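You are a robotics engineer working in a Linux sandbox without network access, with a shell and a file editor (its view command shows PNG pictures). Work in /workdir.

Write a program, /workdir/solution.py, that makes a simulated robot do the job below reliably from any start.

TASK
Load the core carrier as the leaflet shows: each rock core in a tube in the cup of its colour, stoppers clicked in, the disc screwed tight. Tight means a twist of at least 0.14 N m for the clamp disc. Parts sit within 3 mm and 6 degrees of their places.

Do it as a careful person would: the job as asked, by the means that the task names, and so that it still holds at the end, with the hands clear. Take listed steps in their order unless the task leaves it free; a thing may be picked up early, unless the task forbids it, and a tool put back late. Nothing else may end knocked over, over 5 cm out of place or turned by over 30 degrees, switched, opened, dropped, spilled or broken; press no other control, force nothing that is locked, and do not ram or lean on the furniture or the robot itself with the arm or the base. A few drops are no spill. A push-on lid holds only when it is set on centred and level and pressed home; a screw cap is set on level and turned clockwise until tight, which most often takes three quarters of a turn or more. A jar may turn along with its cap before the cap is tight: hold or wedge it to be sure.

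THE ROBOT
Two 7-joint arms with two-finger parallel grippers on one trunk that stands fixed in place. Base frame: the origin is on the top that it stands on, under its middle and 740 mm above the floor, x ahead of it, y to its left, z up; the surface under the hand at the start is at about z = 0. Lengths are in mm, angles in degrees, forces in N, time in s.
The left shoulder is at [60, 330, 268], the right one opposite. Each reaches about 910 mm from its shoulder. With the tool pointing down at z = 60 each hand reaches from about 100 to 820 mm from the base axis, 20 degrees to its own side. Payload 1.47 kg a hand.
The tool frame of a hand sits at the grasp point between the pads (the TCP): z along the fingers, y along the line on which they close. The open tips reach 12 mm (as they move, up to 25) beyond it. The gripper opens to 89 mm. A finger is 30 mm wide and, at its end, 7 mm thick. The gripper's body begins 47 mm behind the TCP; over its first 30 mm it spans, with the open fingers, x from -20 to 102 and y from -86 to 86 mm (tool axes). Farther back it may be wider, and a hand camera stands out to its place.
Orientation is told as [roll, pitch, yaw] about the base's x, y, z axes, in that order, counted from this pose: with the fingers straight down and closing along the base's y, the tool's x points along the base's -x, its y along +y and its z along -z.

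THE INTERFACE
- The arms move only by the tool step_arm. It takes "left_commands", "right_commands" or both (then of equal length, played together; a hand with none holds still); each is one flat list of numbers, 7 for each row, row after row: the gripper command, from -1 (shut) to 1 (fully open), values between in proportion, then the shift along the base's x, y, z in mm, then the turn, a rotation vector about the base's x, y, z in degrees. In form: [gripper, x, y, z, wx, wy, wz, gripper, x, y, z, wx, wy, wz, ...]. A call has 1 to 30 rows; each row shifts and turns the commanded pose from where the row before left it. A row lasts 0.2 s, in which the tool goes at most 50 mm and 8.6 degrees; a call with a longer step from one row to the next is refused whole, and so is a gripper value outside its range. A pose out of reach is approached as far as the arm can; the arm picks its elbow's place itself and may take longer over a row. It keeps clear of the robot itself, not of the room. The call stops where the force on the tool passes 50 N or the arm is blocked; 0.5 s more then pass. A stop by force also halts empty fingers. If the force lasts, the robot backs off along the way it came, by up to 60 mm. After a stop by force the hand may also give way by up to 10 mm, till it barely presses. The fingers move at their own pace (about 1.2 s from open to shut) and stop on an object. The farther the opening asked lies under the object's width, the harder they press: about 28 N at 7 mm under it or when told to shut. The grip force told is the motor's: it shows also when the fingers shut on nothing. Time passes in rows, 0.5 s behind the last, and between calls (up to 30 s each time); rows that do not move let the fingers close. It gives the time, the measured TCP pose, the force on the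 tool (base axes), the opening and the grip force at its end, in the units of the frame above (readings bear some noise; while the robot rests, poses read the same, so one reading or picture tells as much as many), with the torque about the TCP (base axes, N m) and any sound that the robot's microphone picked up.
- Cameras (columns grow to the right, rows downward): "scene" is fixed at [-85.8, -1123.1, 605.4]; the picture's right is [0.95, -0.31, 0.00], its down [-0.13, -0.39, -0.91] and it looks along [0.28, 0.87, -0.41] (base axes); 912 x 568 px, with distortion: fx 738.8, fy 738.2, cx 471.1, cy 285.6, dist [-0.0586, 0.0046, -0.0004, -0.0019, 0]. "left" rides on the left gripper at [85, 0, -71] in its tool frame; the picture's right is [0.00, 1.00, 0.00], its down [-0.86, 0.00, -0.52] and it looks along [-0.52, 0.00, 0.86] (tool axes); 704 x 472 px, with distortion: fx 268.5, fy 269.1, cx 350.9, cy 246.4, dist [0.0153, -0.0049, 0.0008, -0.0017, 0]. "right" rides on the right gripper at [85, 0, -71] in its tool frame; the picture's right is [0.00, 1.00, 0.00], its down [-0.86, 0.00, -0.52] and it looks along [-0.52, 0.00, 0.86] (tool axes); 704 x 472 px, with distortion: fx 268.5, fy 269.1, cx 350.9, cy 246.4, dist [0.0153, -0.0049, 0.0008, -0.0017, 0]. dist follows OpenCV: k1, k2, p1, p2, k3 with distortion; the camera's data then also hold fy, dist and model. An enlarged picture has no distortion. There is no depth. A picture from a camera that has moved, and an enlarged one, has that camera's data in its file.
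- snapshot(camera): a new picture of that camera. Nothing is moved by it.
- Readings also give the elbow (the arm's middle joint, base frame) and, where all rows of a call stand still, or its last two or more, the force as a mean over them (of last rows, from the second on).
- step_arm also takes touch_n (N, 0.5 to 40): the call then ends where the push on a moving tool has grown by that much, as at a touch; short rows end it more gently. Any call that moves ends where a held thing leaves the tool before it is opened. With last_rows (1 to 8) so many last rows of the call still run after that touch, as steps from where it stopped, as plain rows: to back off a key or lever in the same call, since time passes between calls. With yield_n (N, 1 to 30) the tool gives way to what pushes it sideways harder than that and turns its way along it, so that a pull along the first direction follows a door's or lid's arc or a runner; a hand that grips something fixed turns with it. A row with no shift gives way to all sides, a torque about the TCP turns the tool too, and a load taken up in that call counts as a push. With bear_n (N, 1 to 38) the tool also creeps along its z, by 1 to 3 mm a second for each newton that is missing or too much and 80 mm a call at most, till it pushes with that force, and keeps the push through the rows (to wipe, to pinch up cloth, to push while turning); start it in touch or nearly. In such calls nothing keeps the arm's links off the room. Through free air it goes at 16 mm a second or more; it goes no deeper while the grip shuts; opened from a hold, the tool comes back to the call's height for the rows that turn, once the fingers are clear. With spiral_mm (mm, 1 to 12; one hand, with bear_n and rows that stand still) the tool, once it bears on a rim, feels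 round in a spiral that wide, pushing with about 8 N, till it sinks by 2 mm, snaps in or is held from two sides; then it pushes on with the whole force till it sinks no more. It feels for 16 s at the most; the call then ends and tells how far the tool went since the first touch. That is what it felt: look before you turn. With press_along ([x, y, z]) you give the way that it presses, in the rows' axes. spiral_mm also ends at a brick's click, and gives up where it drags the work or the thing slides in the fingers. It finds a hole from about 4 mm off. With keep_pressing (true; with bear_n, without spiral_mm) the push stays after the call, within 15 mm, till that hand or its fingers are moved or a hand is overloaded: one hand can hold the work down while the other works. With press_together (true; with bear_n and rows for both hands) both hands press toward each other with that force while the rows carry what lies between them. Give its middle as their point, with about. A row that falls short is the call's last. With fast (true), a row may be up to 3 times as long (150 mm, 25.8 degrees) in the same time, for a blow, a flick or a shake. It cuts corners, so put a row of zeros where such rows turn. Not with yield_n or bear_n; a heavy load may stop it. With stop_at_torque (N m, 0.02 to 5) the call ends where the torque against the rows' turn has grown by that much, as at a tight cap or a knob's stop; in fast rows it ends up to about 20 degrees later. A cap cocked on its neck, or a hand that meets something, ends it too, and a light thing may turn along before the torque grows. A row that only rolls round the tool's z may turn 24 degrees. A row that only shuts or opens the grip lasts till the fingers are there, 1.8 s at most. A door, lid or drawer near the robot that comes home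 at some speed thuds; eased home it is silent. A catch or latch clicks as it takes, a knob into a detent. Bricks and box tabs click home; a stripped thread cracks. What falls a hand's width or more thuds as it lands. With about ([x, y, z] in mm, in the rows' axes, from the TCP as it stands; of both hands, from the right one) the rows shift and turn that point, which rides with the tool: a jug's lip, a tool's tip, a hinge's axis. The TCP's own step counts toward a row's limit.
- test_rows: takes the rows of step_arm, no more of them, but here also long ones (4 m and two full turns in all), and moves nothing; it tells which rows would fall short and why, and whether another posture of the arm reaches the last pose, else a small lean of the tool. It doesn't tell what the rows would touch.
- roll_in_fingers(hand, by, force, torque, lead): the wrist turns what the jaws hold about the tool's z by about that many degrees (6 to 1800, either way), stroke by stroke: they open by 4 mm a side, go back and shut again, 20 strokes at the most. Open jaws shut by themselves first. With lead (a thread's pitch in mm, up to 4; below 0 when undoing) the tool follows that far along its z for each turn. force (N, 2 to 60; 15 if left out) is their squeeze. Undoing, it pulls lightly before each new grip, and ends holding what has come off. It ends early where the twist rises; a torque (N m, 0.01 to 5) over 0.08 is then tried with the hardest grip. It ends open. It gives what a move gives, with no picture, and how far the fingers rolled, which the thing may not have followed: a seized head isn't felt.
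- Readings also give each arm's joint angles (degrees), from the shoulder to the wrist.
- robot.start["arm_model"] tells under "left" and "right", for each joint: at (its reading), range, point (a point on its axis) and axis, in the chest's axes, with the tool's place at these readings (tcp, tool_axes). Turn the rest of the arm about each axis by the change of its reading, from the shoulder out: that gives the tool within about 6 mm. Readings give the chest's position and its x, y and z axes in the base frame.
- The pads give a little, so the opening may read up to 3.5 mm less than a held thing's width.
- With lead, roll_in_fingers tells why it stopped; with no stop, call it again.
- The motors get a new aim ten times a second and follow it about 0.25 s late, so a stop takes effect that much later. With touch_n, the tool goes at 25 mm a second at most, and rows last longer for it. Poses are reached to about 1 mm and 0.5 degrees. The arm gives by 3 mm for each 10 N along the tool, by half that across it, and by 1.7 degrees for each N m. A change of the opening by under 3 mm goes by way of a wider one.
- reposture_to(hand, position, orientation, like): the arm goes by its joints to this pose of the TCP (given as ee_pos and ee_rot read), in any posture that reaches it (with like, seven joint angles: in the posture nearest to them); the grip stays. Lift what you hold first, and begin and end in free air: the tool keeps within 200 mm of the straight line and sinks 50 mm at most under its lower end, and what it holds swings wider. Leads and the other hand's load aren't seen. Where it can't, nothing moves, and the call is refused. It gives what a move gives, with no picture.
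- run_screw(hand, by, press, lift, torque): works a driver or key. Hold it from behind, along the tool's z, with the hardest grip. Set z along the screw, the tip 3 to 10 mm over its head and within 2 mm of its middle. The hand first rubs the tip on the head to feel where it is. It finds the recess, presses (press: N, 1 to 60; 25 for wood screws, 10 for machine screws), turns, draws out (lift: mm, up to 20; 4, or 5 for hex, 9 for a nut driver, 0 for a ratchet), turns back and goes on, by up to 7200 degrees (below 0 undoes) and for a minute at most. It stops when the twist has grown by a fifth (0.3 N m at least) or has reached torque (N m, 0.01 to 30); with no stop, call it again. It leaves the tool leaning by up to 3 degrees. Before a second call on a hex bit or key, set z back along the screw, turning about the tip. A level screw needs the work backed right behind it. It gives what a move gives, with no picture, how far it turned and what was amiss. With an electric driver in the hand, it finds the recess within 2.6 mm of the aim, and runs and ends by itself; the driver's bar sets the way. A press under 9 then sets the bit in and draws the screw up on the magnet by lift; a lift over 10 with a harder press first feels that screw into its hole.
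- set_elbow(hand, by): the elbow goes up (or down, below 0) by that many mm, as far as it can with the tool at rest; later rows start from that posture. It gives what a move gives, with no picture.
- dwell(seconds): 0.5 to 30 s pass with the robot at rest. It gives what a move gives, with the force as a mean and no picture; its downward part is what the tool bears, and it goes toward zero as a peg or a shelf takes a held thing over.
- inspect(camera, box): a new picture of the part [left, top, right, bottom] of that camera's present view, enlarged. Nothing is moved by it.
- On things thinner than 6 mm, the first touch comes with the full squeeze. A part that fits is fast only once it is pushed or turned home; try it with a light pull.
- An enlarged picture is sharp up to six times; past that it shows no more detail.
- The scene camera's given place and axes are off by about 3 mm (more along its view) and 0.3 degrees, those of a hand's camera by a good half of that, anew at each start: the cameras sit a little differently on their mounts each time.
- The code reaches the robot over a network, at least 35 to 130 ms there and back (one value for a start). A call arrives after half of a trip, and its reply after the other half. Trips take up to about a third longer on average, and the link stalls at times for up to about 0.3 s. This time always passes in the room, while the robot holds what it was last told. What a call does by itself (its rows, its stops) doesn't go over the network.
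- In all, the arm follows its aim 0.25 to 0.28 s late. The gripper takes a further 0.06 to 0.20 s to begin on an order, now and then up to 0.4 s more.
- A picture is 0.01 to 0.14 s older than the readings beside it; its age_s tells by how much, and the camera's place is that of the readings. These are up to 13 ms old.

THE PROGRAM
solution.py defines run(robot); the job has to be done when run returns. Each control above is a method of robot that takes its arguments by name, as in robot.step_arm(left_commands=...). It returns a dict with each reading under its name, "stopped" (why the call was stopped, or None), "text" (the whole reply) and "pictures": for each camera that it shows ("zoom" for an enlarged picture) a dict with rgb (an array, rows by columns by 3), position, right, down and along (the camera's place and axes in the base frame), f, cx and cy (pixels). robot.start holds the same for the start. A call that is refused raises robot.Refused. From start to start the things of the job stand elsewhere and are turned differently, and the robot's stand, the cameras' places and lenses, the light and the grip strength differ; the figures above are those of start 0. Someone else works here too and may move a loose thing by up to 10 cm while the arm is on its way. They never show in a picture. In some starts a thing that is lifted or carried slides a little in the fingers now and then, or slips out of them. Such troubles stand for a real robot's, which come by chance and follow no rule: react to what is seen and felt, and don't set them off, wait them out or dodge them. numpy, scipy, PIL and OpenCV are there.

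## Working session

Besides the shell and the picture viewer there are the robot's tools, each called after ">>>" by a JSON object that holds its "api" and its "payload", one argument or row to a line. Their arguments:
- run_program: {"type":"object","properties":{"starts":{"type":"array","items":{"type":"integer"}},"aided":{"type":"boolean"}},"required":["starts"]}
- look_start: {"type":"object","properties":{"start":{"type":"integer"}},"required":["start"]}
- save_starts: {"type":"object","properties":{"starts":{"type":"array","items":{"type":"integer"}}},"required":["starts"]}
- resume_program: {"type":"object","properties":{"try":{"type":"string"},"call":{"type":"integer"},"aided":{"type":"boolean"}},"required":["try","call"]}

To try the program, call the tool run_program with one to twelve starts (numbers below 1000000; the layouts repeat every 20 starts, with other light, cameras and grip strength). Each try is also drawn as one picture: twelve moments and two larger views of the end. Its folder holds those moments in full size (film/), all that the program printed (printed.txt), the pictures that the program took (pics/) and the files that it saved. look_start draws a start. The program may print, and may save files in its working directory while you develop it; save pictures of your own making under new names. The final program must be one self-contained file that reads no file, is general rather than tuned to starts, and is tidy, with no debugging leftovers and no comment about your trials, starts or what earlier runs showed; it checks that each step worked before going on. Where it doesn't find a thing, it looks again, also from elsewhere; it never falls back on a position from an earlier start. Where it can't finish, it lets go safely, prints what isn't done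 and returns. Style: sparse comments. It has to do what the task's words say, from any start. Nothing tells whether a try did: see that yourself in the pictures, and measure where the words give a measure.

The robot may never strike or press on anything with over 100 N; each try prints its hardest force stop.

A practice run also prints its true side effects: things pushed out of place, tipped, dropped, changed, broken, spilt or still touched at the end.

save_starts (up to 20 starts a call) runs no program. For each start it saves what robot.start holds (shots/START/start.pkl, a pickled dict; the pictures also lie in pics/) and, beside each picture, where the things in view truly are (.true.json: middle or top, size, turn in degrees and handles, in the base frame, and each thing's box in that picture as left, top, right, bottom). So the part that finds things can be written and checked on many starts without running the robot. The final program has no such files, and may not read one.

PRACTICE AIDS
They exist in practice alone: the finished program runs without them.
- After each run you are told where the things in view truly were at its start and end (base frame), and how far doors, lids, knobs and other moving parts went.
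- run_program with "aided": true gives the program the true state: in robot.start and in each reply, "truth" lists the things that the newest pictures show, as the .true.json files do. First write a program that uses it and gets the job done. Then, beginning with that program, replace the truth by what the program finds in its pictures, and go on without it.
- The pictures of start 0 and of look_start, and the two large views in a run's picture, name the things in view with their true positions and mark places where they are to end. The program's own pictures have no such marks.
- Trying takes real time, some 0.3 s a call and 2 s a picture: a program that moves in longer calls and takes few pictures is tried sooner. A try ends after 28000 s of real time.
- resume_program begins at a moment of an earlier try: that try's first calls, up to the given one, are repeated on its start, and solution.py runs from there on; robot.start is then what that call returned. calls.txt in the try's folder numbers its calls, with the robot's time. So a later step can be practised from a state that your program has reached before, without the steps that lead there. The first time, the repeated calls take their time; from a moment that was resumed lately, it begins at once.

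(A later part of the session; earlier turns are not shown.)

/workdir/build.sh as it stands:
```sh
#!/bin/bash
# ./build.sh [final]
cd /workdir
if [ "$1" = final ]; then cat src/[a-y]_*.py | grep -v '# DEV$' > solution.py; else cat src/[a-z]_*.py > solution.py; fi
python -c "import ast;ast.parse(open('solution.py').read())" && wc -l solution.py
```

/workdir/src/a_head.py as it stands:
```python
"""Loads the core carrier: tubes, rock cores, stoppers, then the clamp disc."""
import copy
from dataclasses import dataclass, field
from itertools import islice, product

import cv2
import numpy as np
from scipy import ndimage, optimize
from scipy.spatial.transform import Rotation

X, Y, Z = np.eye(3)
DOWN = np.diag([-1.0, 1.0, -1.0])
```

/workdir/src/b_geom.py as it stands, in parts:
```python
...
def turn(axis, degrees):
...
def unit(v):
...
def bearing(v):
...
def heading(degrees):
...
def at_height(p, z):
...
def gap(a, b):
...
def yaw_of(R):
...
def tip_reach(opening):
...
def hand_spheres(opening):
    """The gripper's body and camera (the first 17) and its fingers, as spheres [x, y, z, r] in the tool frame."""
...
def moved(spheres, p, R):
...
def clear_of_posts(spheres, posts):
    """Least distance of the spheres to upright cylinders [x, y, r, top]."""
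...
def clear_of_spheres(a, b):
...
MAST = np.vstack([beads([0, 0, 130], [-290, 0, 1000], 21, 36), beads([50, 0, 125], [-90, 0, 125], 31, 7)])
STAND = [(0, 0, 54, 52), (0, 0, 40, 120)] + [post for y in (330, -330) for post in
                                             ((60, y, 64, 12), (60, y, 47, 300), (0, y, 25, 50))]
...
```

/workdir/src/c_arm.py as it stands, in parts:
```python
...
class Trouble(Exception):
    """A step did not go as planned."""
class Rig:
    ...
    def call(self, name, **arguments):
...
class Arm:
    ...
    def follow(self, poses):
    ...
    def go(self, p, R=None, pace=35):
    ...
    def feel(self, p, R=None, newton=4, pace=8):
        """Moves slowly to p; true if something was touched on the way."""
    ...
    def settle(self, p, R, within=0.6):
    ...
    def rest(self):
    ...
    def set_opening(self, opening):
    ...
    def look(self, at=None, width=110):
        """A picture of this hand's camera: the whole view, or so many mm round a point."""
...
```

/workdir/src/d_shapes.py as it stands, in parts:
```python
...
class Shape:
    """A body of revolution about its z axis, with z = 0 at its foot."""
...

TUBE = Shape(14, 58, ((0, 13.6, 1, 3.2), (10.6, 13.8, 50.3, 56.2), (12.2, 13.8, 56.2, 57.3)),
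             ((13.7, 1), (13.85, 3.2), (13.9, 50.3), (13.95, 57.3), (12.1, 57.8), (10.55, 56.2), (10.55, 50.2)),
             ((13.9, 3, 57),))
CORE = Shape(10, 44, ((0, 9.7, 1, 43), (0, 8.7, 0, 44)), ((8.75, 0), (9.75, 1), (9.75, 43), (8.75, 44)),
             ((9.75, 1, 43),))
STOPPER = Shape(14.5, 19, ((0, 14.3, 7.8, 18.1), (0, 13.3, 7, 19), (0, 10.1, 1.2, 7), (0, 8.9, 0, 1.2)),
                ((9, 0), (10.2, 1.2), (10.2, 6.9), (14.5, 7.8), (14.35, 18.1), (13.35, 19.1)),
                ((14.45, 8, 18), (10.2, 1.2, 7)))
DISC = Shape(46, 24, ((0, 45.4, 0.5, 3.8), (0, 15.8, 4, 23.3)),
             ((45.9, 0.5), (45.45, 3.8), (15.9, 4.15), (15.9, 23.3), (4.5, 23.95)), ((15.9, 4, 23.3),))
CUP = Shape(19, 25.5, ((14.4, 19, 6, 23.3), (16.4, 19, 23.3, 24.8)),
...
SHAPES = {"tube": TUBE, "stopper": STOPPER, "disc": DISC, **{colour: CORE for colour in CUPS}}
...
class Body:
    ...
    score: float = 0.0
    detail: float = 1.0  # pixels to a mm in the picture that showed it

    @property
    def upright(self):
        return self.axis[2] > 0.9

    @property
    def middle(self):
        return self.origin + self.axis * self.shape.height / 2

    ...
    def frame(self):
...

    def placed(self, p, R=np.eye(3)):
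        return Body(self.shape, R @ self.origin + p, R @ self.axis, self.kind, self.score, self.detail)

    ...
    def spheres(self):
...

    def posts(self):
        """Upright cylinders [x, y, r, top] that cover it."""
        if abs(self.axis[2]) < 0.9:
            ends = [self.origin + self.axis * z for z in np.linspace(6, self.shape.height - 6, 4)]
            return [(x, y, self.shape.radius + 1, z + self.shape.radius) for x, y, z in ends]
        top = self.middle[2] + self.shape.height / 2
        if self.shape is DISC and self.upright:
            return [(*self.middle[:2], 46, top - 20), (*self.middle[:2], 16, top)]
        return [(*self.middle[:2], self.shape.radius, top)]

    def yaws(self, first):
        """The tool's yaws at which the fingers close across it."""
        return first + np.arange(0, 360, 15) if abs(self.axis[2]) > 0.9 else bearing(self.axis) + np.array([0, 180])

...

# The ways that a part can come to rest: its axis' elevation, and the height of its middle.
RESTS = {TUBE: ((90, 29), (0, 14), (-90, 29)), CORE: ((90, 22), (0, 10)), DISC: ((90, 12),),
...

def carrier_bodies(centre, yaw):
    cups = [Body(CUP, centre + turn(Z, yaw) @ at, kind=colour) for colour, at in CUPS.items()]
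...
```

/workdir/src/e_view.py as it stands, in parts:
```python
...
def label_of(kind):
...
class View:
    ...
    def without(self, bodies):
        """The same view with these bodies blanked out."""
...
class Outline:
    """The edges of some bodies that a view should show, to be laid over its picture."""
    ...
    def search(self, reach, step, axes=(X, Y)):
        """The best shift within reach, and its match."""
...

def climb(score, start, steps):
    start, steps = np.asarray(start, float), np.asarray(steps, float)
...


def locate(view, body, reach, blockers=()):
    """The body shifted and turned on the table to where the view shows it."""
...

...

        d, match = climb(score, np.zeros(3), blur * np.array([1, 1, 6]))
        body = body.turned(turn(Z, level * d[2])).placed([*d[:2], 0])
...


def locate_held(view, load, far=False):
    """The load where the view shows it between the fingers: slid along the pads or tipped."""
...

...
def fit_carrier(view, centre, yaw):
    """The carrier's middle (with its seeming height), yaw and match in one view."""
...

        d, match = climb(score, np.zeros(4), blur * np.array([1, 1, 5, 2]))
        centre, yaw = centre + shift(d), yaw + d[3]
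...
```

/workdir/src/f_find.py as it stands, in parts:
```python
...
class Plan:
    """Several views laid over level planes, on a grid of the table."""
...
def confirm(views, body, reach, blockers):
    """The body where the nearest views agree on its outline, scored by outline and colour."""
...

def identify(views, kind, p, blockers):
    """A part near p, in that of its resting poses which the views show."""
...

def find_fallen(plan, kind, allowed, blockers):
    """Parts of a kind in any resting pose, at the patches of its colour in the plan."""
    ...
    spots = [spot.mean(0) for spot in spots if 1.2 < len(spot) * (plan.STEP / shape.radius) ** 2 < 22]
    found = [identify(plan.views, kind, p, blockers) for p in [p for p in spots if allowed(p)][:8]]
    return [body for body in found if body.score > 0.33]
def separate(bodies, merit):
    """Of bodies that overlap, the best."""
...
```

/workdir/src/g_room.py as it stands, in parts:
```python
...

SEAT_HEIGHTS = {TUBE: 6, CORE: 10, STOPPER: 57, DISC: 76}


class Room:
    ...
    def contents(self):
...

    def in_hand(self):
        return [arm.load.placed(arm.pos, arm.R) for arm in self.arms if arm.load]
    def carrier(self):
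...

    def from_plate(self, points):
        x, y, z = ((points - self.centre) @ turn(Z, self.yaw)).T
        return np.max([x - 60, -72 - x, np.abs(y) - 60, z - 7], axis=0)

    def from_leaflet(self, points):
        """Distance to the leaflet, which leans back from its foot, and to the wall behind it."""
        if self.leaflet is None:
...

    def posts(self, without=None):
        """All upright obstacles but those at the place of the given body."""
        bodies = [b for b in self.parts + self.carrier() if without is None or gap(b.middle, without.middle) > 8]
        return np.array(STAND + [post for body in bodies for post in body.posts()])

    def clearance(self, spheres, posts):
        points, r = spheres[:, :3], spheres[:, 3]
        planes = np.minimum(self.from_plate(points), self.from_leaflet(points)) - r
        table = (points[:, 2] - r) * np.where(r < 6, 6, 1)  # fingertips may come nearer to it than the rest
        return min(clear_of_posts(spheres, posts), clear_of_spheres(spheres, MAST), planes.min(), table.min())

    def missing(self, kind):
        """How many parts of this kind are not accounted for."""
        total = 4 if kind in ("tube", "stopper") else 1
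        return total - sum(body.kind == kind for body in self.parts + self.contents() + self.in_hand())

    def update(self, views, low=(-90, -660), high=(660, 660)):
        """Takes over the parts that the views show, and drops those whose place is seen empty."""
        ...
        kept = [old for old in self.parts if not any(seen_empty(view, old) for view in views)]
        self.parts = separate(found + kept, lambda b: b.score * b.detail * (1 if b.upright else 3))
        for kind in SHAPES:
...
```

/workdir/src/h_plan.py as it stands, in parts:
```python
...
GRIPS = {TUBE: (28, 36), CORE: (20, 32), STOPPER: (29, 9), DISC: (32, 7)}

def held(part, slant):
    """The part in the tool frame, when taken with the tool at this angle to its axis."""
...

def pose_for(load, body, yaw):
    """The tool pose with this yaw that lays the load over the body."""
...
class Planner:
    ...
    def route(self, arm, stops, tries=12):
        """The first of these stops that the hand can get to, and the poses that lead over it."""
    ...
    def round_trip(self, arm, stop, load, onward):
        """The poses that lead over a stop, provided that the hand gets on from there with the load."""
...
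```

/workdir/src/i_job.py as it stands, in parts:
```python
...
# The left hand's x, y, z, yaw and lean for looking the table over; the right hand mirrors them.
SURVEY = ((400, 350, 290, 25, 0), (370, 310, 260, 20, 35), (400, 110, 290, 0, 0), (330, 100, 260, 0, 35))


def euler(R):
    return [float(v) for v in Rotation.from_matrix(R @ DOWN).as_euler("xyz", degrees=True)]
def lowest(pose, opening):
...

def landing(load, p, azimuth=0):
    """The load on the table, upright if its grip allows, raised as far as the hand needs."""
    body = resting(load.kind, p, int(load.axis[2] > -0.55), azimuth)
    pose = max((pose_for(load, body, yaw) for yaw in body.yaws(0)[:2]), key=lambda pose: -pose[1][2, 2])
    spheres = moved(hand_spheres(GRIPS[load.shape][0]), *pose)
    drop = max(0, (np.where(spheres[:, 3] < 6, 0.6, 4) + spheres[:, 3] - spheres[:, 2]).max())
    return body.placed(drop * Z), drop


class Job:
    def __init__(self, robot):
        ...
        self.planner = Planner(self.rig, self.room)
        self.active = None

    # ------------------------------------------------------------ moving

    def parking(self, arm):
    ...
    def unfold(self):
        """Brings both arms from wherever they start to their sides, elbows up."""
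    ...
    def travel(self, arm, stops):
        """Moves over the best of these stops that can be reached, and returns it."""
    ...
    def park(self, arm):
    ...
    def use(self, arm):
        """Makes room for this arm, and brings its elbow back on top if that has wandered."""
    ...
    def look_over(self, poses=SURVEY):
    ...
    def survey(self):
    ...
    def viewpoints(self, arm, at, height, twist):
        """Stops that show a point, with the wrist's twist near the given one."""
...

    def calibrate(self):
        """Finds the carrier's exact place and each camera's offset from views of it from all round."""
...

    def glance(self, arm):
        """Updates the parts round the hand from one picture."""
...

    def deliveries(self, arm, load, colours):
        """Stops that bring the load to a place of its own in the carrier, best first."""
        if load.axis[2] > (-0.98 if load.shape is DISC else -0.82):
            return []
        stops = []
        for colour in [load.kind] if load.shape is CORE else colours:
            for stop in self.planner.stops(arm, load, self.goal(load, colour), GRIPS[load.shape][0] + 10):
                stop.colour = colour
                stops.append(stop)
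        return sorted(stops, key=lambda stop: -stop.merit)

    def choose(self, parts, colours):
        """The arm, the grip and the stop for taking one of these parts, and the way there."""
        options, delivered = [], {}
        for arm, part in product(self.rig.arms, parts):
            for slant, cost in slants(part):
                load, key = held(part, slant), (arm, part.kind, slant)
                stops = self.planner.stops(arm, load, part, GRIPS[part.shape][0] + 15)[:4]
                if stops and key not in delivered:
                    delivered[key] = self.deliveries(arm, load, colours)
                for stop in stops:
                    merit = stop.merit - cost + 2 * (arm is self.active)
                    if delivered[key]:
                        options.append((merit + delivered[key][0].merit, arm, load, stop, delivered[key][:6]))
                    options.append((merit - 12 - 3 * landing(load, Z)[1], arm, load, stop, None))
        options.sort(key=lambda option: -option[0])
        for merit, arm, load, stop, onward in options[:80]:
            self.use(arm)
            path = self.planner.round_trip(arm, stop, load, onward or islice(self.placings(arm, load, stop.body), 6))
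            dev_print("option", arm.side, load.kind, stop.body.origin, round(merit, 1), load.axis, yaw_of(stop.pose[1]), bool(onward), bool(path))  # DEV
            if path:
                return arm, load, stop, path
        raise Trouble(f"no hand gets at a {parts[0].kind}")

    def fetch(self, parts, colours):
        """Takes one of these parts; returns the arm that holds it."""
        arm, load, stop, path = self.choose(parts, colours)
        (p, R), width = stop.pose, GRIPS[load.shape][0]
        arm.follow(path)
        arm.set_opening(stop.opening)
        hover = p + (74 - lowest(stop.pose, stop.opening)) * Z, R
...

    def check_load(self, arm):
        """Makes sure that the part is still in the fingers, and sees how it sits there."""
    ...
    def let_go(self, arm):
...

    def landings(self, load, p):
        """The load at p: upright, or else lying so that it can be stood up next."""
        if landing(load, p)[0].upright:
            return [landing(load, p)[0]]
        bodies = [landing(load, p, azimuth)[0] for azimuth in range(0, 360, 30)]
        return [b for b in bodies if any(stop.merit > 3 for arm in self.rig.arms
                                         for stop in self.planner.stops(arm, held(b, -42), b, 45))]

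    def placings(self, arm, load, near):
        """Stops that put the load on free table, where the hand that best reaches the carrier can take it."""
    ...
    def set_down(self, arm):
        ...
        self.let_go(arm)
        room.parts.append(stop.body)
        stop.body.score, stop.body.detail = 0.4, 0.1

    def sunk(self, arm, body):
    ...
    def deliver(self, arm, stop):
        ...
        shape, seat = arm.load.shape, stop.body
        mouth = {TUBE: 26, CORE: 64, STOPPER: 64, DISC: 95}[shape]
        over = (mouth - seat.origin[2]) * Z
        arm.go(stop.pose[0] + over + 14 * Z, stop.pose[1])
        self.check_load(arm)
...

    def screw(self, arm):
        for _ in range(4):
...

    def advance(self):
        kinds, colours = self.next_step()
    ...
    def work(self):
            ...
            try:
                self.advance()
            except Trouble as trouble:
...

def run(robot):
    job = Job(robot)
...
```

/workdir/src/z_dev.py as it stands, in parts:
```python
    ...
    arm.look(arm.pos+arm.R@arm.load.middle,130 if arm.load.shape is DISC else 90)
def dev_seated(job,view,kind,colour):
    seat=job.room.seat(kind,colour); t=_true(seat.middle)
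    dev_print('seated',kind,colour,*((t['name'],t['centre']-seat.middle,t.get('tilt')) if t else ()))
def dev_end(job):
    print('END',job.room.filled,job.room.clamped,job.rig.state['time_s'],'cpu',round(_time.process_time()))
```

```bash
cd /workdir && cp -r src src_v1 && python - <<'E'
import re
def sub(f,a,b,n=1):
    s=open('src/'+f).read(); assert s.count(a)>=1,(f,a); open('src/'+f,'w').write(s.replace(a,b) if n==0 else s.replace(a,b,n))
def between(f,a,b,new):
    s=open('src/'+f).read(); i=s.index(a); j=s.index(b,i) if b else len(s); open('src/'+f,'w').write(s[:i]+new+s[j:])
sub('d_shapes.py','''TUBE = Shape(14, 58, ((0, 13.6, 1, 3.2), (10.6, 13.8, 50.3, 56.2), (12.2, 13.8, 56.2, 57.3)),
             ((13.7, 1), (13.85, 3.2), (13.9, 50.3), (13.95, 57.3), (12.1, 57.8), (10.55, 56.2), (10.55, 50.2)),
             ((13.9, 3, 57),))''','''TUBE = Shape(14, 58, ((0, 12.4, 0, 1), (0, 13.6, 1, 3.2), (10.6, 13.8, 50.3, 56.2), (12.2, 13.8, 56.2, 57.3)),
             ((12.5, 0), (13.7, 1), (13.85, 3.2), (13.9, 50.3), (13.95, 57.3), (12.1, 57.8), (10.55, 56.2),
              (10.55, 50.2)), ((13.9, 3, 57),))''')
sub('d_shapes.py','''    detail: float = 1.0  # pixels to a mm in the picture that showed it
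''','''    detail: float = 1.0  # pixels to a mm in the picture that showed it
    studied: bool = False  # seen from near and from several sides
''')
sub('d_shapes.py','''        return Body(self.shape, R @ self.origin + p, R @ self.axis, self.kind, self.score, self.detail)''','''        return replace(self, origin=R @ self.origin + p, axis=R @ self.axis)''')
sub('a_head.py','dataclass, field','dataclass, field, replace')
between('d_shapes.py','# The ways that a part can come to rest','def carrier_bodies','''# The elevations of a part's axis at which it comes to rest on the table.
RESTS = {TUBE: (90, 0, -90), CORE: (90, 0), STOPPER: (90, 0, 32, -90), DISC: (90, -90)}


def resting(kind, p, elevation=90, azimuth=0):
    """A part on the table with its middle over p."""
    shape = SHAPES[kind]
    axis = turn(Z, azimuth) @ turn(Y, -elevation) @ X
    below = max(r * np.hypot(*axis[:2]) - (z - shape.height / 2) * axis[2] for r, z in shape.rings)
    return Body(shape, at_height(p, below) - axis * shape.height / 2, axis, kind)


''')
sub('d_shapes.py','((45.9, 0.5), (45.45, 3.8)','((45.4, 0), (45.9, 0.5), (45.45, 3.8)')
between('e_view.py','def locate(view','def locate_held','''def locate(views, body, reach=0, blockers=(), loose=False):
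    """The body shifted and turned on the table to where the views show it; if loose, in any way."""
    if reach:
        body = body.placed(Outline(views[0], [body], blockers).search(reach, 0.5)[0])
    turns = body.frame[:, :2].T if loose else [Z] if abs(body.axis[2]) < 0.99 else np.zeros((0, 3))
    shifts = np.eye(3)[:2 + loose]
    moves = np.block([[shifts, 0 * shifts], [np.zeros((len(turns), 3)), 100 / body.shape.height * np.array(turns)]])
    for blur in (1.0, 0.6, 0.2)[1 - loose:]:
        outlines, middle = [Outline(view, [body], blockers) for view in views], body.middle
        outlines = [outline for outline in outlines if outline.seen > 0.4]
        if not outlines:
            return replace(body, score=0.0)

        def score(d):
            shift, w = np.split(d @ moves, 2)
            return np.mean([o.match((o.points - middle) @ turn(w, 1).T + middle + shift, blur) for o in outlines])

        d, match = climb(score, np.full(len(moves), blur))
        shift, w = np.split(d @ moves, 2)
        body = body.turned(turn(w, 1)).placed(shift)
    return replace(body, score=match)


''')
between('e_view.py','def climb','def locate(','''def climb(score, steps):
    """The changes from zero that give the best score, and that score."""
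    simplex = np.vstack([np.zeros(len(steps)), np.eye(len(steps))])
    result = optimize.minimize(lambda x: -score(x * steps), simplex[0], method="Nelder-Mead",
                               options={"initial_simplex": simplex, "xatol": 0.03, "fatol": 1e-3})
    return result.x * steps, -float(result.fun)


''')
sub('e_view.py','climb(score, np.zeros(3), blur','climb(score, blur',0)
sub('e_view.py','climb(score, np.zeros(4), blur','climb(score, blur',0)
between('f_find.py','def identify','def find_fallen','''def identify(views, kind, p, blockers, reach=6):
    """A part near p, in those of its resting poses which the views may show; the best first."""
    shape, found = SHAPES[kind], []
    for elevation in RESTS[shape]:
        azimuths = [0] if abs(elevation) == 90 else range(0, 180 if shape is CORE else 360, 10)
        tried = [confirm(views, resting(kind, p, elevation, a), reach, blockers) for a in azimuths]
        best = max(tried, key=lambda b: b.score)
        found += [best] + sorted((b for b in tried if b.axis @ best.axis < 0.5), key=lambda b: b.score)[-1:]
    turned = [confirm(views, b.turned(turn(Z, a)), 2, blockers) for b in found if abs(b.axis[2]) < 0.99 for a in (-3, 3)]
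    return distinct(found + turned)


def distinct(bodies):
    """The best of each group of bodies in much the same pose; the best first."""
    kept = []
    for body in sorted(bodies, key=lambda b: -b.score):
        if all(body.axis @ b.axis < 0.95 or np.linalg.norm(body.middle - b.middle) > 8 for b in kept):
            kept.append(body)
    return kept


def lookalikes(kind):
    return [other for other in SHAPES if label_of(other) == label_of(kind)]


''')
sub('f_find.py','identify(plan.views, kind, p, blockers) for p in','identify(plan.views, kind, p, blockers)[0] for p in')
E
cat > t8.py <<'E'
from vt import *
for d,ns,k,p in [('012_start62',[262],'tube',(332,55)),('012_start62',[322],'tube',(165,-42)),('012_start62',[317,322],'tube',(165,-42)),('012_start62',[350],'tube',(160,-10)),('012_start62',[378],'tube',(160,-2)),('012_start62',[83],'tube',(368,53)),('012_start61',[441],'stopper',(265,40)),('012_start61',[347],'stopper',(151,0)),('012_start61',[521],'disc',(511,-318))]:
    v=[view_at('runs/'+d,n) for n in ns]; t=time.time(); B=identify(v,k,np.array([*p,0.]),[],10); t1=time.time()-t
    print(d,ns,round(t1,1),[(round(b.score,2),round(locate(v,b).score,2),b.axis.round(2).tolist()) for b in B[:3]],round(time.time()-t,1), locate(v,B[0]).origin)
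E
python t8.py
```

```text
012_start62 [262] 0.3 [(0.36, 0.49, [-0.96, -0.29, 0.0]), (0.36, 0.54, [0.96, 0.29, 0.0]), (0.16, 0.18, [0.0, 0.0, -1.0])] 0.4 [357.31  63.19  13.95]
012_start62 [322] 0.3 [(0.57, 0.7, [-0.84, 0.54, 0.0]), (0.41, 0.46, [0.84, -0.54, 0.0]), (0.0, 0.0, [0.0, 0.0, 1.0])] 0.4 [189.16 -57.99  13.95]
012_start62 [317, 322] 0.8 [(0.49, 0.55, [-0.84, 0.54, 0.0]), (0.36, 0.37, [0.84, -0.54, 0.0]), (0.15, 0.16, [0.0, 0.0, -1.0])] 1.0 [189.27 -58.01  13.95]
012_start62 [350] 0.4 [(0.36, 0.37, [-0.54, 0.84, 0.0]), (0.26, 0.4, [-0.87, -0.5, 0.0]), (0.1, 0.16, [0.0, 0.0, -1.0])] 0.6 [168.69 -42.83  13.95]
012_start62 [378] 0.6 [(0.6, 0.7, [0.0, 0.0, -1.0]), (0.18, 0.42, [0.0, 0.0, 1.0]), (0.17, 0.25, [-0.94, -0.34, 0.0])] 0.6 [160.12  -0.61  57.8 ]
012_start62 [83] 0.6 [(0.65, 0.71, [0.0, 0.0, 1.0]), (0.39, 0.4, [0.0, 0.0, -1.0]), (0.2, 0.19, [-0.8, -0.6, 0.0])] 0.7 [368.49  53.49   0.  ]
012_start61 [441] 0.8 [(0.68, 0.45, [-0.46, -0.71, 0.53]), (0.65, 0.74, [-0.05, 1.0, 0.0]), (0.65, 0.46, [0.17, -0.98, 0.0])] 0.8 [269.94  48.98   8.16]
012_start61 [347] 0.8 [(0.87, 0.76, [0.0, 0.0, 1.0]), (0.64, 0.43, [0.39, -0.76, 0.53]), (0.51, 0.36, [0.54, -0.84, 0.0])] 0.9 [151.41  -0.17   0.  ]
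012_start61 [521] 0.1 [(0.83, 0.81, [0.0, 0.0, 1.0]), (0.22, 0.19, [0.0, 0.0, -1.0])] 0.2 [ 510.94 -318.53    0.  ]
```

```bash
cd /workdir && cat > ed.py <<'E'
def sub(f,a,b,n=1):
    s=open('/workdir/src/'+f).read(); assert s.count(a)>=1,(f,a); open('/workdir/src/'+f,'w').write(s.replace(a,b) if n==0 else s.replace(a,b,n))
def between(f,a,b,new):
    s=open('/workdir/src/'+f).read(); i=s.index(a); j=s.index(b,i) if b else len(s); open('/workdir/src/'+f,'w').write(s[:i]+new+s[j:])
E
python - <<'E'
from ed import *
between('h_plan.py','def held(part','def pose_for','''def held_by_top(part, slant, low):
    """The part in the tool frame, with the tool at this angle to its axis and the fingertips so low on it."""
    sin, cos = np.sin(np.radians(slant)), np.cos(np.radians(slant))
    axis = np.array([sin, 0, -cos])
    low += (15 - 14 * abs(sin)) * abs(sin) * (part.shape is DISC)
    return Body(part.shape, np.array([-14 * sin, 0, tip_reach(GRIPS[part.shape][0])]) - low * axis, axis, part.kind)


def held_across(part, slant, along, space):
    """The same for a fallen part, taken so far along it; the pads' lower corner goes by space under its axis."""
    axis = turn(Y, -slant) @ -Z
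    lean = np.radians(slant - np.sign(slant) * part.tilt)
    sin, cos = abs(np.sin(lean)), np.cos(lean)
    out = np.clip(15 - (space - 5.5 * cos) / (sin + 1e-6), 0, 10)
    deep = min(12, (space - (15 - out) * sin) / cos)
    at = np.array([-np.sign(lean) * out, 0, tip_reach(GRIPS[part.shape][0]) - deep])
    return Body(part.shape, at - along * axis, axis, part.kind) if deep > 2.4 else None


def grips(part):
    """Ways to hold a part, each with its cost."""
    shape, ways = part.shape, []
    if part.tilt < 55:
        ways += [(held_by_top(part, a, GRIPS[shape][1]), abs(a) / 3) for a in (0, 15, -15, 30, -30, 42, -42)]
        ways += [(held_by_top(part, 0, shape.height - 5), 25)] * (part.origin[2] > 3)
    if part.upright or shape is DISC:
        return ways
    for a in (15, 25, 35, 40, 45, 50, 55, 70, 90, 110, 125, 132, 140, 160, 180):
        if not -10 < part.tilt - a < 56:
            continue
        # Up to 55 degrees the part can be stood up; one that is upside down is first laid on its side.
        cost = abs(a - part.tilt / 2) / 4 if a < 56 else abs(a - 128) / 4 if a < 146 and part.tilt > 135 else 30
        alongs = {TUBE: (34, 48, 14), CORE: (26, 37, 12), STOPPER: (13 + 2 * part.axis[2],)}[shape]
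        for (i, along), shallow, sign in product(enumerate(alongs), (0, 1), (1, -1)):
            space = shape.radius - 7.3 if shallow else (part.origin + along * part.axis)[2] - 2.2
            ways.append((held_across(part, sign * a, along, space), cost + 8 * i + 10 * shallow))
    return [(load, cost) for load, cost in ways if load]


''')
sub('d_shapes.py','''    @property
    def middle(self):''','''    @property
    def tilt(self):
        return np.degrees(np.arccos(self.axis[2].clip(-1, 1)))

    @property
    def middle(self):''')
sub('d_shapes.py','''        return first + np.arange(0, 360, 15) if abs(self.axis[2]) > 0.9 else bearing(self.axis) + np.array([0, 180])''','''        return first + np.arange(0, 360, 15) if abs(self.axis[2]) > 0.9 else bearing(self.axis) + np.array([0, 180])''')
between('d_shapes.py','    def posts(self):','    def yaws','''    def posts(self):
        """Upright cylinders [x, y, r, top] that cover it."""
        shape, level = self.shape, np.hypot(*self.axis[:2])
        if shape is DISC:
            rim = [self.origin + self.frame @ (31 * heading(a) + 4 * Z) for a in range(0, 360, 30)]
            plate = [(x, y, 16, z + 15 * level) for x, y, z in rim] if level > 0.05 else [(*self.origin[:2], 46, rim[0][2])]
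            return plate + [(*self.middle[:2], 16 + 12 * level, self.middle[2] + 12 + 16 * level)]
        if level < 0.1:
            return [(*self.middle[:2], shape.radius, self.middle[2] + shape.height / 2)]
        ends = np.linspace(self.origin + 6 * self.axis, self.origin + (shape.height - 6) * self.axis, 4)
        return [(x, y, shape.radius + 1, z + shape.radius * level + 6 * abs(self.axis[2])) for x, y, z in ends]

''')
between('g_room.py','    def posts(self','    def missing','''    def posts(self, without=None):
        """All upright obstacles but the given body and what it goes into."""
        bodies = [b for b in self.parts if without is None or gap(b.middle, without.middle) > 8]
        bodies += [b for b in self.carrier() if without is None or gap(b.middle, without.middle) > 3]
        return np.array(STAND + [post for body in bodies for post in body.posts()])

    def clearance(self, spheres, posts):
        points, r = spheres[:, :3], spheres[:, 3]
        floor = np.where(self.from_plate(at_height_all(points)) < r + 1.5, 5, 0)
        below = (points[:, 2] - r - floor) * np.where(r < 6, 6, 1)  # fingertips may come nearer to it than the rest
        return min(clear_of_posts(spheres, posts), clear_of_spheres(spheres, MAST), below.min(),
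                   (self.from_leaflet(points) - r).min())

'''.replace('at_height_all(points)','points'))
between('g_room.py','    def from_plate','    def from_leaflet','''    def from_plate(self, points):
        """Level distance to the carrier's plate."""
        x, y, _ = ((points - self.centre) @ turn(Z, self.yaw)).T
        return np.max([x - 60, -72 - x, np.abs(y) - 60], axis=0)

''')
between('g_room.py','        self.parts = separate(found + kept','','''        self.parts = separate(found + kept, lambda b: 99 if b.studied else b.score * b.detail * (1 if b.upright else 3))
        for kind in SHAPES:
            if self.missing(kind) > 0:
                sure = [b for b in self.parts if b.studied or b.score > 0.55]
                plan = Plan([view.without(sure) for view in views], low, high)
                self.parts = separate(self.parts + find_fallen(plan, kind, self.free, blockers),
                                      lambda b: 99 if b.studied else b.score * (1 if b.upright else 1.3))

    def near(self, body, within):
        """The known part that is nearest to this body and looks like it."""
        parts = [b for b in self.parts if b.kind in lookalikes(body.kind) and gap(b.middle, body.middle) < within]
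        return min(parts, key=lambda b: gap(b.middle, body.middle), default=None)

    def exchange(self, old, new):
        self.parts = separate([b for b in self.parts if b is not old] + [new] * bool(new), lambda b: b is new)
''')
between('f_find.py','def lookalikes','def find_fallen','''def lookalikes(kind):
    return [other for other in SHAPES if label_of(other) == label_of(kind)]


def recognise(views, body, blockers, reach):
    """What near views show at about this body's place, or None."""
    guesses = [b for kind in lookalikes(body.kind) for b in identify(views, kind, body.middle, blockers, reach)[:4]]
    found = [locate(views, b, 0, blockers) for b in guesses if b.score > 0.15]
    dev_print("recognise", body.kind, body.middle, [(b.kind, round(b.tilt), round(b.score, 2)) for b in found])  # DEV
    best = max(found, key=lambda b: b.score, default=None)
    if best and len(views) > 1:
        free = max((locate(views, b, 0, blockers, True) for b in distinct(found + [body])[:4]), key=lambda b: b.score)
        dev_print("free", free.tilt, free.middle, free.score)  # DEV
        best = free if free.score > best.score + 0.06 else best
    return best if best and best.score > 0.36 else None


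''')
E
grep -n "from_plate" src/*.py
```

```text
src/g_room.py:35:    def from_plate(self, points):
src/g_room.py:52:                and min(self.from_leaflet(point)[0], self.from_plate(point)[0] + 6) > 4 + margin
src/g_room.py:63:        floor = np.where(self.from_plate(points) < r + 1.5, 5, 0)
```

```bash
cd /workdir && python - <<'E'
from ed import *
f='i_job.py'
between(f,'def landing(load','class Job','''def landing(load, p, azimuth=0):
    """The load on the table, upright if its grip allows, raised as far as the hand needs."""
    body = resting(load.kind, p, 90 if load.axis[2] < -0.55 else 0 if load.axis[2] < 0.82 else -90, azimuth)
    pose = max((pose_for(load, body, yaw) for yaw in body.yaws(0)[:2]), key=lambda pose: -pose[1][2, 2])
    spheres = moved(hand_spheres(GRIPS[load.shape][0]), *pose)
    drop = max(0, (np.where(spheres[:, 3] < 6, 0.6, 4) + spheres[:, 3] - spheres[:, 2]).max())
    return body.placed(drop * Z), drop


''')
sub(f,'''        self.active = None

    # ------------------------------------------------------------ moving''','''        self.active = None
        self.lost = 0

    # ------------------------------------------------------------ moving''')
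between(f,'    def calibrate(self)','    def glance','''    def views_round(self, arm, at, height, width):
        """Enlarged views of a point from three sides."""
        views = []
        for twist in (120, 0, -120):
            try:
                arm.go(*self.travel(arm, self.viewpoints(arm, at, height, twist * arm.sign)).pose)
                if arm.opening < 80:
                    arm.set_opening(89)
            except Trouble:
                continue
            views.append(arm.look(at, width))
        return views

    def close_views(self, at, height, width):
        views = []
        for arm in sorted(self.rig.arms, key=lambda arm: abs(gap(arm.shoulder, at) - 430) - 100 * (arm is self.active)):
            if len(views) < 2:
                views += self.views_round(arm, at, height, width)
        return views

    def calibrate(self):
        """Finds the carrier's exact place and each camera's offset from views of it from all round."""
        room, rows, seen, yaws = self.room, [], [], []
        for i, arm in enumerate(self.rig.arms):
            for view in self.views_round(arm, room.centre + 15 * Z, 145, 160):
                centre, yaw, match = fit_carrier(view, room.centre, room.yaw)
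                dev_print("carrier", arm.side, centre, yaw, match)  # DEV
                if match > 0.35:
                    ray = unit(centre - view.eye)
                    weight = (np.eye(3) - 0.7 * np.outer(ray, ray)) / 0.15
                    row = np.zeros((3, 8))
                    row[:2, :2], row[:, 2 + 3 * i:5 + 3 * i] = np.eye(2), -view.hand_R
                    rows.append(weight @ row)
                    seen.append(weight @ centre)
                    yaws.append(yaw)
        if len(rows) < 2:
            raise Trouble("the carrier could not be seen from near")
        x = np.linalg.lstsq(np.vstack([*rows, np.eye(8)[2:] / 2.5]), np.r_[np.concatenate(seen), np.zeros(6)])[0]
        room.centre, room.yaw = at_height(x, 0), float(np.mean(yaws))
        self.rig.arms[0].mount, self.rig.arms[1].mount = x[2:5], x[5:]
        dev_print("calibrated", x, room.yaw, (np.vstack(rows) @ x - np.concatenate(seen)) * 0.15)  # DEV

    def study(self, part):
        """Looks at a fallen part from near, to see exactly how it lies."""
        views = self.close_views(part.middle, 115 + part.middle[2] / 2, 150 if part.shape is DISC else 120)
        found = recognise(views, part, self.room.around(part), 12)
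        self.room.exchange(part, found and replace(found, studied=True))
        dev_study(self, found)  # DEV

    def search_carrier(self):
        room = self.room
        views = self.close_views(room.centre + 35 * Z, 190, 260)
        dev_carrier(self, views)  # DEV

    def take_stock(self, kinds):
        """Searches for parts that have gone from their places, and studies those that have fallen."""
        room = self.room
        if room.lost() > self.lost or not any(part.kind in kinds for part in room.parts):
            for poses in (SURVEY, None, WIDER_SURVEY):
                if poses:
                    room.update([view for _, view in self.look_over(poses)])
                    dev_parts(self)  # DEV
                else:
                    self.search_carrier()
                self.study_fallen()
                if not room.lost():
                    break
        self.study_fallen()
        self.lost = room.lost()

    def study_fallen(self):
        for part in [part for part in self.room.parts if not (part.upright or part.studied)]:
            if part in self.room.parts:
                self.study(part)

''')
sub(f,'''(330, 100, 260, 0, 35))
''','''(330, 100, 260, 0, 35))
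WIDER_SURVEY = ((330, 520, 230, 50, 0), (470, 330, 200, 10, -10), (430, 130, 200, 0, -10), (200, 130, 200, -60, 15),
                (250, 30, 200, -40, 0))
''')
between(f,'    def deliveries(self','    def check_load','''    def deliveries(self, arm, load, colours):
        """Stops that bring the load to a place of its own in the carrier, best first."""
        if load.axis[2] > (-0.98 if load.shape is DISC else -0.82):
            return []
        stops, width = [], GRIPS[load.shape][0]
        for colour in [c for c in colours if load.shape is not CORE or c == load.kind]:
            goal = self.goal(load, colour)
            if min(lowest(pose_for(load, goal, 0), width), 125 - goal.origin[2]) < MOUTHS[load.shape] - 1 - 40 * (load.shape is DISC):
                continue
            for stop in self.planner.stops(arm, load, goal, width + 10):
                stop.colour = colour
                stops.append(stop)
        return sorted(stops, key=lambda stop: -stop.merit)

    def choose(self, parts, colours):
        """The arm, the grip and the stop for taking one of these parts, and the way there; or None."""
        options, delivered = [], {}
        for arm, part in product(self.rig.arms, parts):
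            for load, cost in grips(part):
                key = (arm, part.kind, *load.origin, *load.axis)
                stops = self.planner.stops(arm, load, part, GRIPS[part.shape][0] + (15 if cost < 20 else 9))[:4]
                if stops and key not in delivered:
                    delivered[key] = self.deliveries(arm, load, colours)
                for stop in stops:
                    merit = stop.merit - cost + 2 * (arm is self.active)
                    if delivered[key]:
                        onward = sorted(delivered[key], key=lambda s: gap(s.body.middle, part.middle) / 40 - s.merit)
                        options.append((merit + onward[0].merit, arm, load, stop, onward[:6]))
                    options.append((merit - 12 - 3 * landing(load, Z)[1], arm, load, stop, None))
        options.sort(key=lambda option: -option[0])
        for merit, arm, load, stop, onward in options[:80]:
            self.use(arm)
            path = self.planner.round_trip(arm, stop, load, onward or islice(self.placings(arm, load, stop.body), 6))
            dev_print("option", arm.side, load.kind, stop.body.origin, round(merit, 1), load.axis, yaw_of(stop.pose[1]), bool(onward), bool(path))  # DEV
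            if path:
                return arm, load, stop, path
        return None

    def examine(self, arm, expected):
        """The part as the hand sees it from above, provided that it is as expected."""
        room = self.room
        self.glance(arm)
        known = room.near(expected, 15)
        if known is None:
            raise Trouble(f"the {expected.kind} is not where it was")
        view = arm.look(known.middle, 150 if known.shape is DISC else 110)
        if known.studied:
            part = locate([view], known, 4, room.around(known))
            part = part if part.score > 0.36 else replace(known, studied=False)
        else:
            part = recognise([view], known, room.around(known), 7)
        room.exchange(known, part and replace(part, detail=3))
        dev_part("hover", self, arm, part or known)  # DEV
        if (part is None or part.kind != expected.kind or part.studied < expected.studied
                or part.axis @ expected.axis < 0.9 or gap(part.middle, expected.middle) > 10):
            raise Trouble(f"the {expected.kind} is not as it was")
        return part

    def fetch(self, arm, load, stop, path):
        """Takes the part at this stop."""
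        (p, R), width = stop.pose, GRIPS[load.shape][0]
        arm.follow(path)
        arm.set_opening(stop.opening)
        hover = p + max(74 - lowest(stop.pose, stop.opening), 40) * Z, R
        arm.go(*hover)
        part = self.examine(arm, stop.body)
        p, R = pose_for(load, part, yaw_of(R))
        if self.room.clearance(moved(hand_spheres(stop.opening), p, R), self.room.posts(part)) < 0.5:
            raise Trouble(f"something is too near the {load.kind}")
        arm.settle(at_height(p, arm.pos[2]), R, 1.5)
        if arm.feel(p, R, 5):
            arm.go(*hover)
            self.glance(arm)
            raise Trouble(f"the fingers met something at the {load.kind}")
        arm.settle(p, R, 1.0)
        part = locate([arm.look(part.middle, 130 if load.shape is DISC else 95)], part, 3)
        dev_part("down", self, arm, part)  # DEV
        if part.score < 0.36:
            arm.go(*hover)
            self.glance(arm)
            raise Trouble(f"the {load.kind} is not between the fingers")
        p, R = pose_for(load, part, yaw_of(R))
        arm.settle(p, R, 0.9)
        arm.set_opening(0)
        if abs(arm.opening - width + 0.8) > 3:
            arm.set_opening(stop.opening)
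            raise Trouble(f"the fingers did not close on the {load.kind}")
        self.room.exchange(self.room.near(part, 15), None)
        arm.load = part.placed(-arm.pos @ arm.R, arm.R.T)
        arm.load.origin[1] = 0
        arm.load.axis = unit(arm.load.axis * [1, 0, 1])
        dev_held("closed", arm)  # DEV

''')
between(f,'    def landings(self','    def placings','''    def landings(self, load, p):
        """The load at p: on its end, or else lying so that it can be stood up next."""
        if abs(landing(load, p)[0].axis[2]) > 0.9:
            return [landing(load, p)[0]]
        bodies = [landing(load, p, azimuth)[0] for azimuth in range(0, 360, 30)]
        return [b for b in bodies if any(stop.merit > 3 for grip, cost in grips(b) if cost < 1 for arm in self.rig.arms
                                         for stop in self.planner.stops(arm, grip, b, 45))]

''')
sub(f,'''        room.parts.append(stop.body)
        stop.body.score, stop.body.detail = 0.4, 0.1
''','''        room.parts.append(replace(stop.body, score=0.4, detail=0.1))
''')
sub(f,'''        mouth = {TUBE: 26, CORE: 64, STOPPER: 64, DISC: 95}[shape]
        over = (mouth - seat.origin[2]) * Z
''','''        over = (MOUTHS[shape] - seat.origin[2]) * Z
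''')
between(f,'''        if shape is DISC:
            self.screw(arm)''','    def screw','''        if shape is DISC:
            self.screw(arm)
        seat = self.room.seat(arm.load.kind, stop.colour)
        self.let_go(arm)
        arm.go(arm.pos + (102 - lowest((arm.pos, arm.R), arm.opening) + 10 * (shape is DISC)) * Z)
        at = at_height(seat.origin, 45 + 35 * (shape is DISC))
        if not (self.seated([arm.look(at, 140)], seat) or self.seated(self.close_views(at, 150, 140), seat)):
            raise Trouble(f"the {seat.kind} is not seen in its place")
        self.room.fill(stop.colour)

    def seated(self, views, seat):
        found = locate(views, seat, 0, self.room.carrier())
        dev_seated(self, seat, found)  # DEV
        return found.score > {TUBE: 0.5, CORE: 0.33, STOPPER: 0.42, DISC: 0.5}[seat.shape] and gap(found.origin, seat.origin) < 3

''')
between(f,'    def advance(self)','def run(robot)','''    def pick_up(self, kinds, colours):
        """Takes a part of these kinds, or else one that stands in their way."""
        self.take_stock(kinds)
        parts = [part for part in self.room.parts if part.kind in kinds]
        if not parts:
            raise Trouble(f"no {kinds[0]} is to be seen")
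        near = [b for b in self.room.parts if b not in parts and any(gap(b.middle, p.middle) < 90 for p in parts)]
        choice = self.choose(parts, colours) or self.choose(near, [])
        if choice is None:
            raise Trouble(f"no hand gets at the {parts[0].kind}")
        self.fetch(*choice)

    def advance(self, retries):
        kinds, colours = self.next_step()
        if self.active is None or self.active.load is None:
            self.pick_up(kinds, colours)
            retries = 0
        arm = self.active
        wanted = arm.load.kind in kinds and retries % 3 < 2
        found = wanted and self.planner.route(arm, self.deliveries(arm, arm.load, colours))
        if found:
            dev_carry(self, arm, found)  # DEV
            arm.follow(found[1])
            self.deliver(arm, found[0])
        else:
            self.set_down(arm)

    def work(self):
        self.unfold()
        self.survey()
        tries = 0
        while not self.room.clamped:
            before = len(self.room.contents())
            try:
                self.advance(tries)
            except Trouble as trouble:
                print("TROUBLE", trouble)
            tries = 0 if len(self.room.contents()) > before else tries + 1
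            if tries > 14:
                raise Trouble("too many tries")
            dev_abort(self, tries)  # DEV
        self.park(self.active)


''')
sub('g_room.py','''DISC: 76}
''','''DISC: 76}
MOUTHS = {TUBE: 26, CORE: 64, STOPPER: 64, DISC: 95}  # the height of what a part goes into or onto
''')
sub('g_room.py','''    def in_hand(self):''','''    def fill(self, colour):
        if colour is None:
            self.clamped = True
        else:
            self.filled[colour] += 1

    def in_hand(self):''')
sub('g_room.py','''    def update(self, views''','''    def lost(self):
        return sum(max(0, self.missing(kind)) for kind in SHAPES)

    def around(self, body):
        """The things that may hide this one."""
        return self.carrier() + [b for b in self.parts if 15 < gap(b.middle, body.middle) < 120]

    def update(self, views''')
between('z_dev.py','def dev_seated','def dev_end','''def dev_seated(job,seat,found):
    t=_true(seat.middle)
    dev_print('seated',seat.kind,found.score,*((t['name'],t['centre']-seat.middle,t.get('tilt')) if t else ()))
def dev_study(job,b):
    if b is None: return print('STUDY nothing')
    t=_true(b.middle); print('STUDY',b.kind,b.middle.round(),'tilt',round(b.tilt),round(b.score,2),*((_KIND[t['name']],'err',(b.middle-t['centre']).round(1),t['tilt']) if t else ()))
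def dev_carrier(job,views):
    r=job.room; _LOG['views'][-1]['search']=dict(k=len(views),centre=list(r.centre),yaw=r.yaw,filled=dict(r.filled),missing=[k for k in SHAPES if r.missing(k)>0],parts=[(b.kind,list(b.origin),list(b.axis)) for b in r.parts])
    _json.dump(_LOG['views'],open('views.json','w')); print('CARRIER SEARCH',[k for k in SHAPES if r.missing(k)>0]); _LOG['searches']=_LOG.get('searches',0)+1
def dev_abort(job,tries):
    if _LOG.get('searches',0)>=ABORT and job.room.lost(): raise Trouble('dev abort')
def dev_carry(job,arm,found):
    if 'rng' not in _LOG: _LOG['rng']=np.random.default_rng(int(abs(job.rig.robot.start['left_ee_pos'][0])*10)+SEED)
    rng=_LOG['rng']; stage=min(job.room.filled.values())
    if rng.random()>=DROP[stage]: return
    poses=found[1]; end=poses[-1][0]; far=rng.uniform(*DROP_AT)
    i=next(k for k,(p,R) in enumerate(poses) if gap(p,end)<=far+1e-6 and p[2]>end[2]-1)
    kind=arm.load.kind; arm.load=None
    g=(GRIPS[SHAPES[kind]][0]+8)/44.5-1
    steps=arm.steps(poses)
    arm.rig.call('step_arm',**{arm.side+'_commands':[float(v) for k,s in list(enumerate(steps))[:30] for v in (g if k>=i else -1,*s)]})
    arm.grip=g; arm.rest()
    raise Trouble(f'DEV dropped {kind} {gap(poses[i][0],end):.0f} before')
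''')
s=open('src/z_dev.py').read()
s=s.replace("_LOG={","DROP=(0,0,0,0); DROP_AT=(0,110); SEED=0; ABORT=1\n_LOG={",1)
open('src/z_dev.py','w').write(s)
E
sed -i 's/^DROP=.*/DROP=(0.3,0.35,0.45,0.8); DROP_AT=(20,110); SEED=0; ABORT=1/' src/z_dev.py && ./build.sh
```

```text
1671 solution.py
```

```bash
cd /workdir && python - <<'E'
from ed import *
f='i_job.py'
sub(f,'''            if min(lowest(pose_for(load, goal, 0), width), 125 - goal.origin[2]) < MOUTHS[load.shape] - 1 - 40 * (load.shape is DISC):
                continue
''','''            fits = goal.origin[2] + 5 < MOUTHS[load.shape] - 1 < lowest(pose_for(load, goal, 0), width)
            if not fits and load.shape is not DISC:
                continue
''')
sub(f,'def advance(self, retries):','def advance(self):')
sub(f,'''            retries = 0
        arm = self.active
        wanted = arm.load.kind in kinds and retries % 3 < 2
''','''            self.attempts = 0
        arm = self.active
        self.attempts += 1
        wanted = arm.load.kind in kinds and self.attempts < 4
''')
sub(f,'self.advance(tries)','self.advance()')
sub(f,'self.lost = 0','self.lost = self.attempts = 0')
E
./build.sh
```

```text
1673 solution.py
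```

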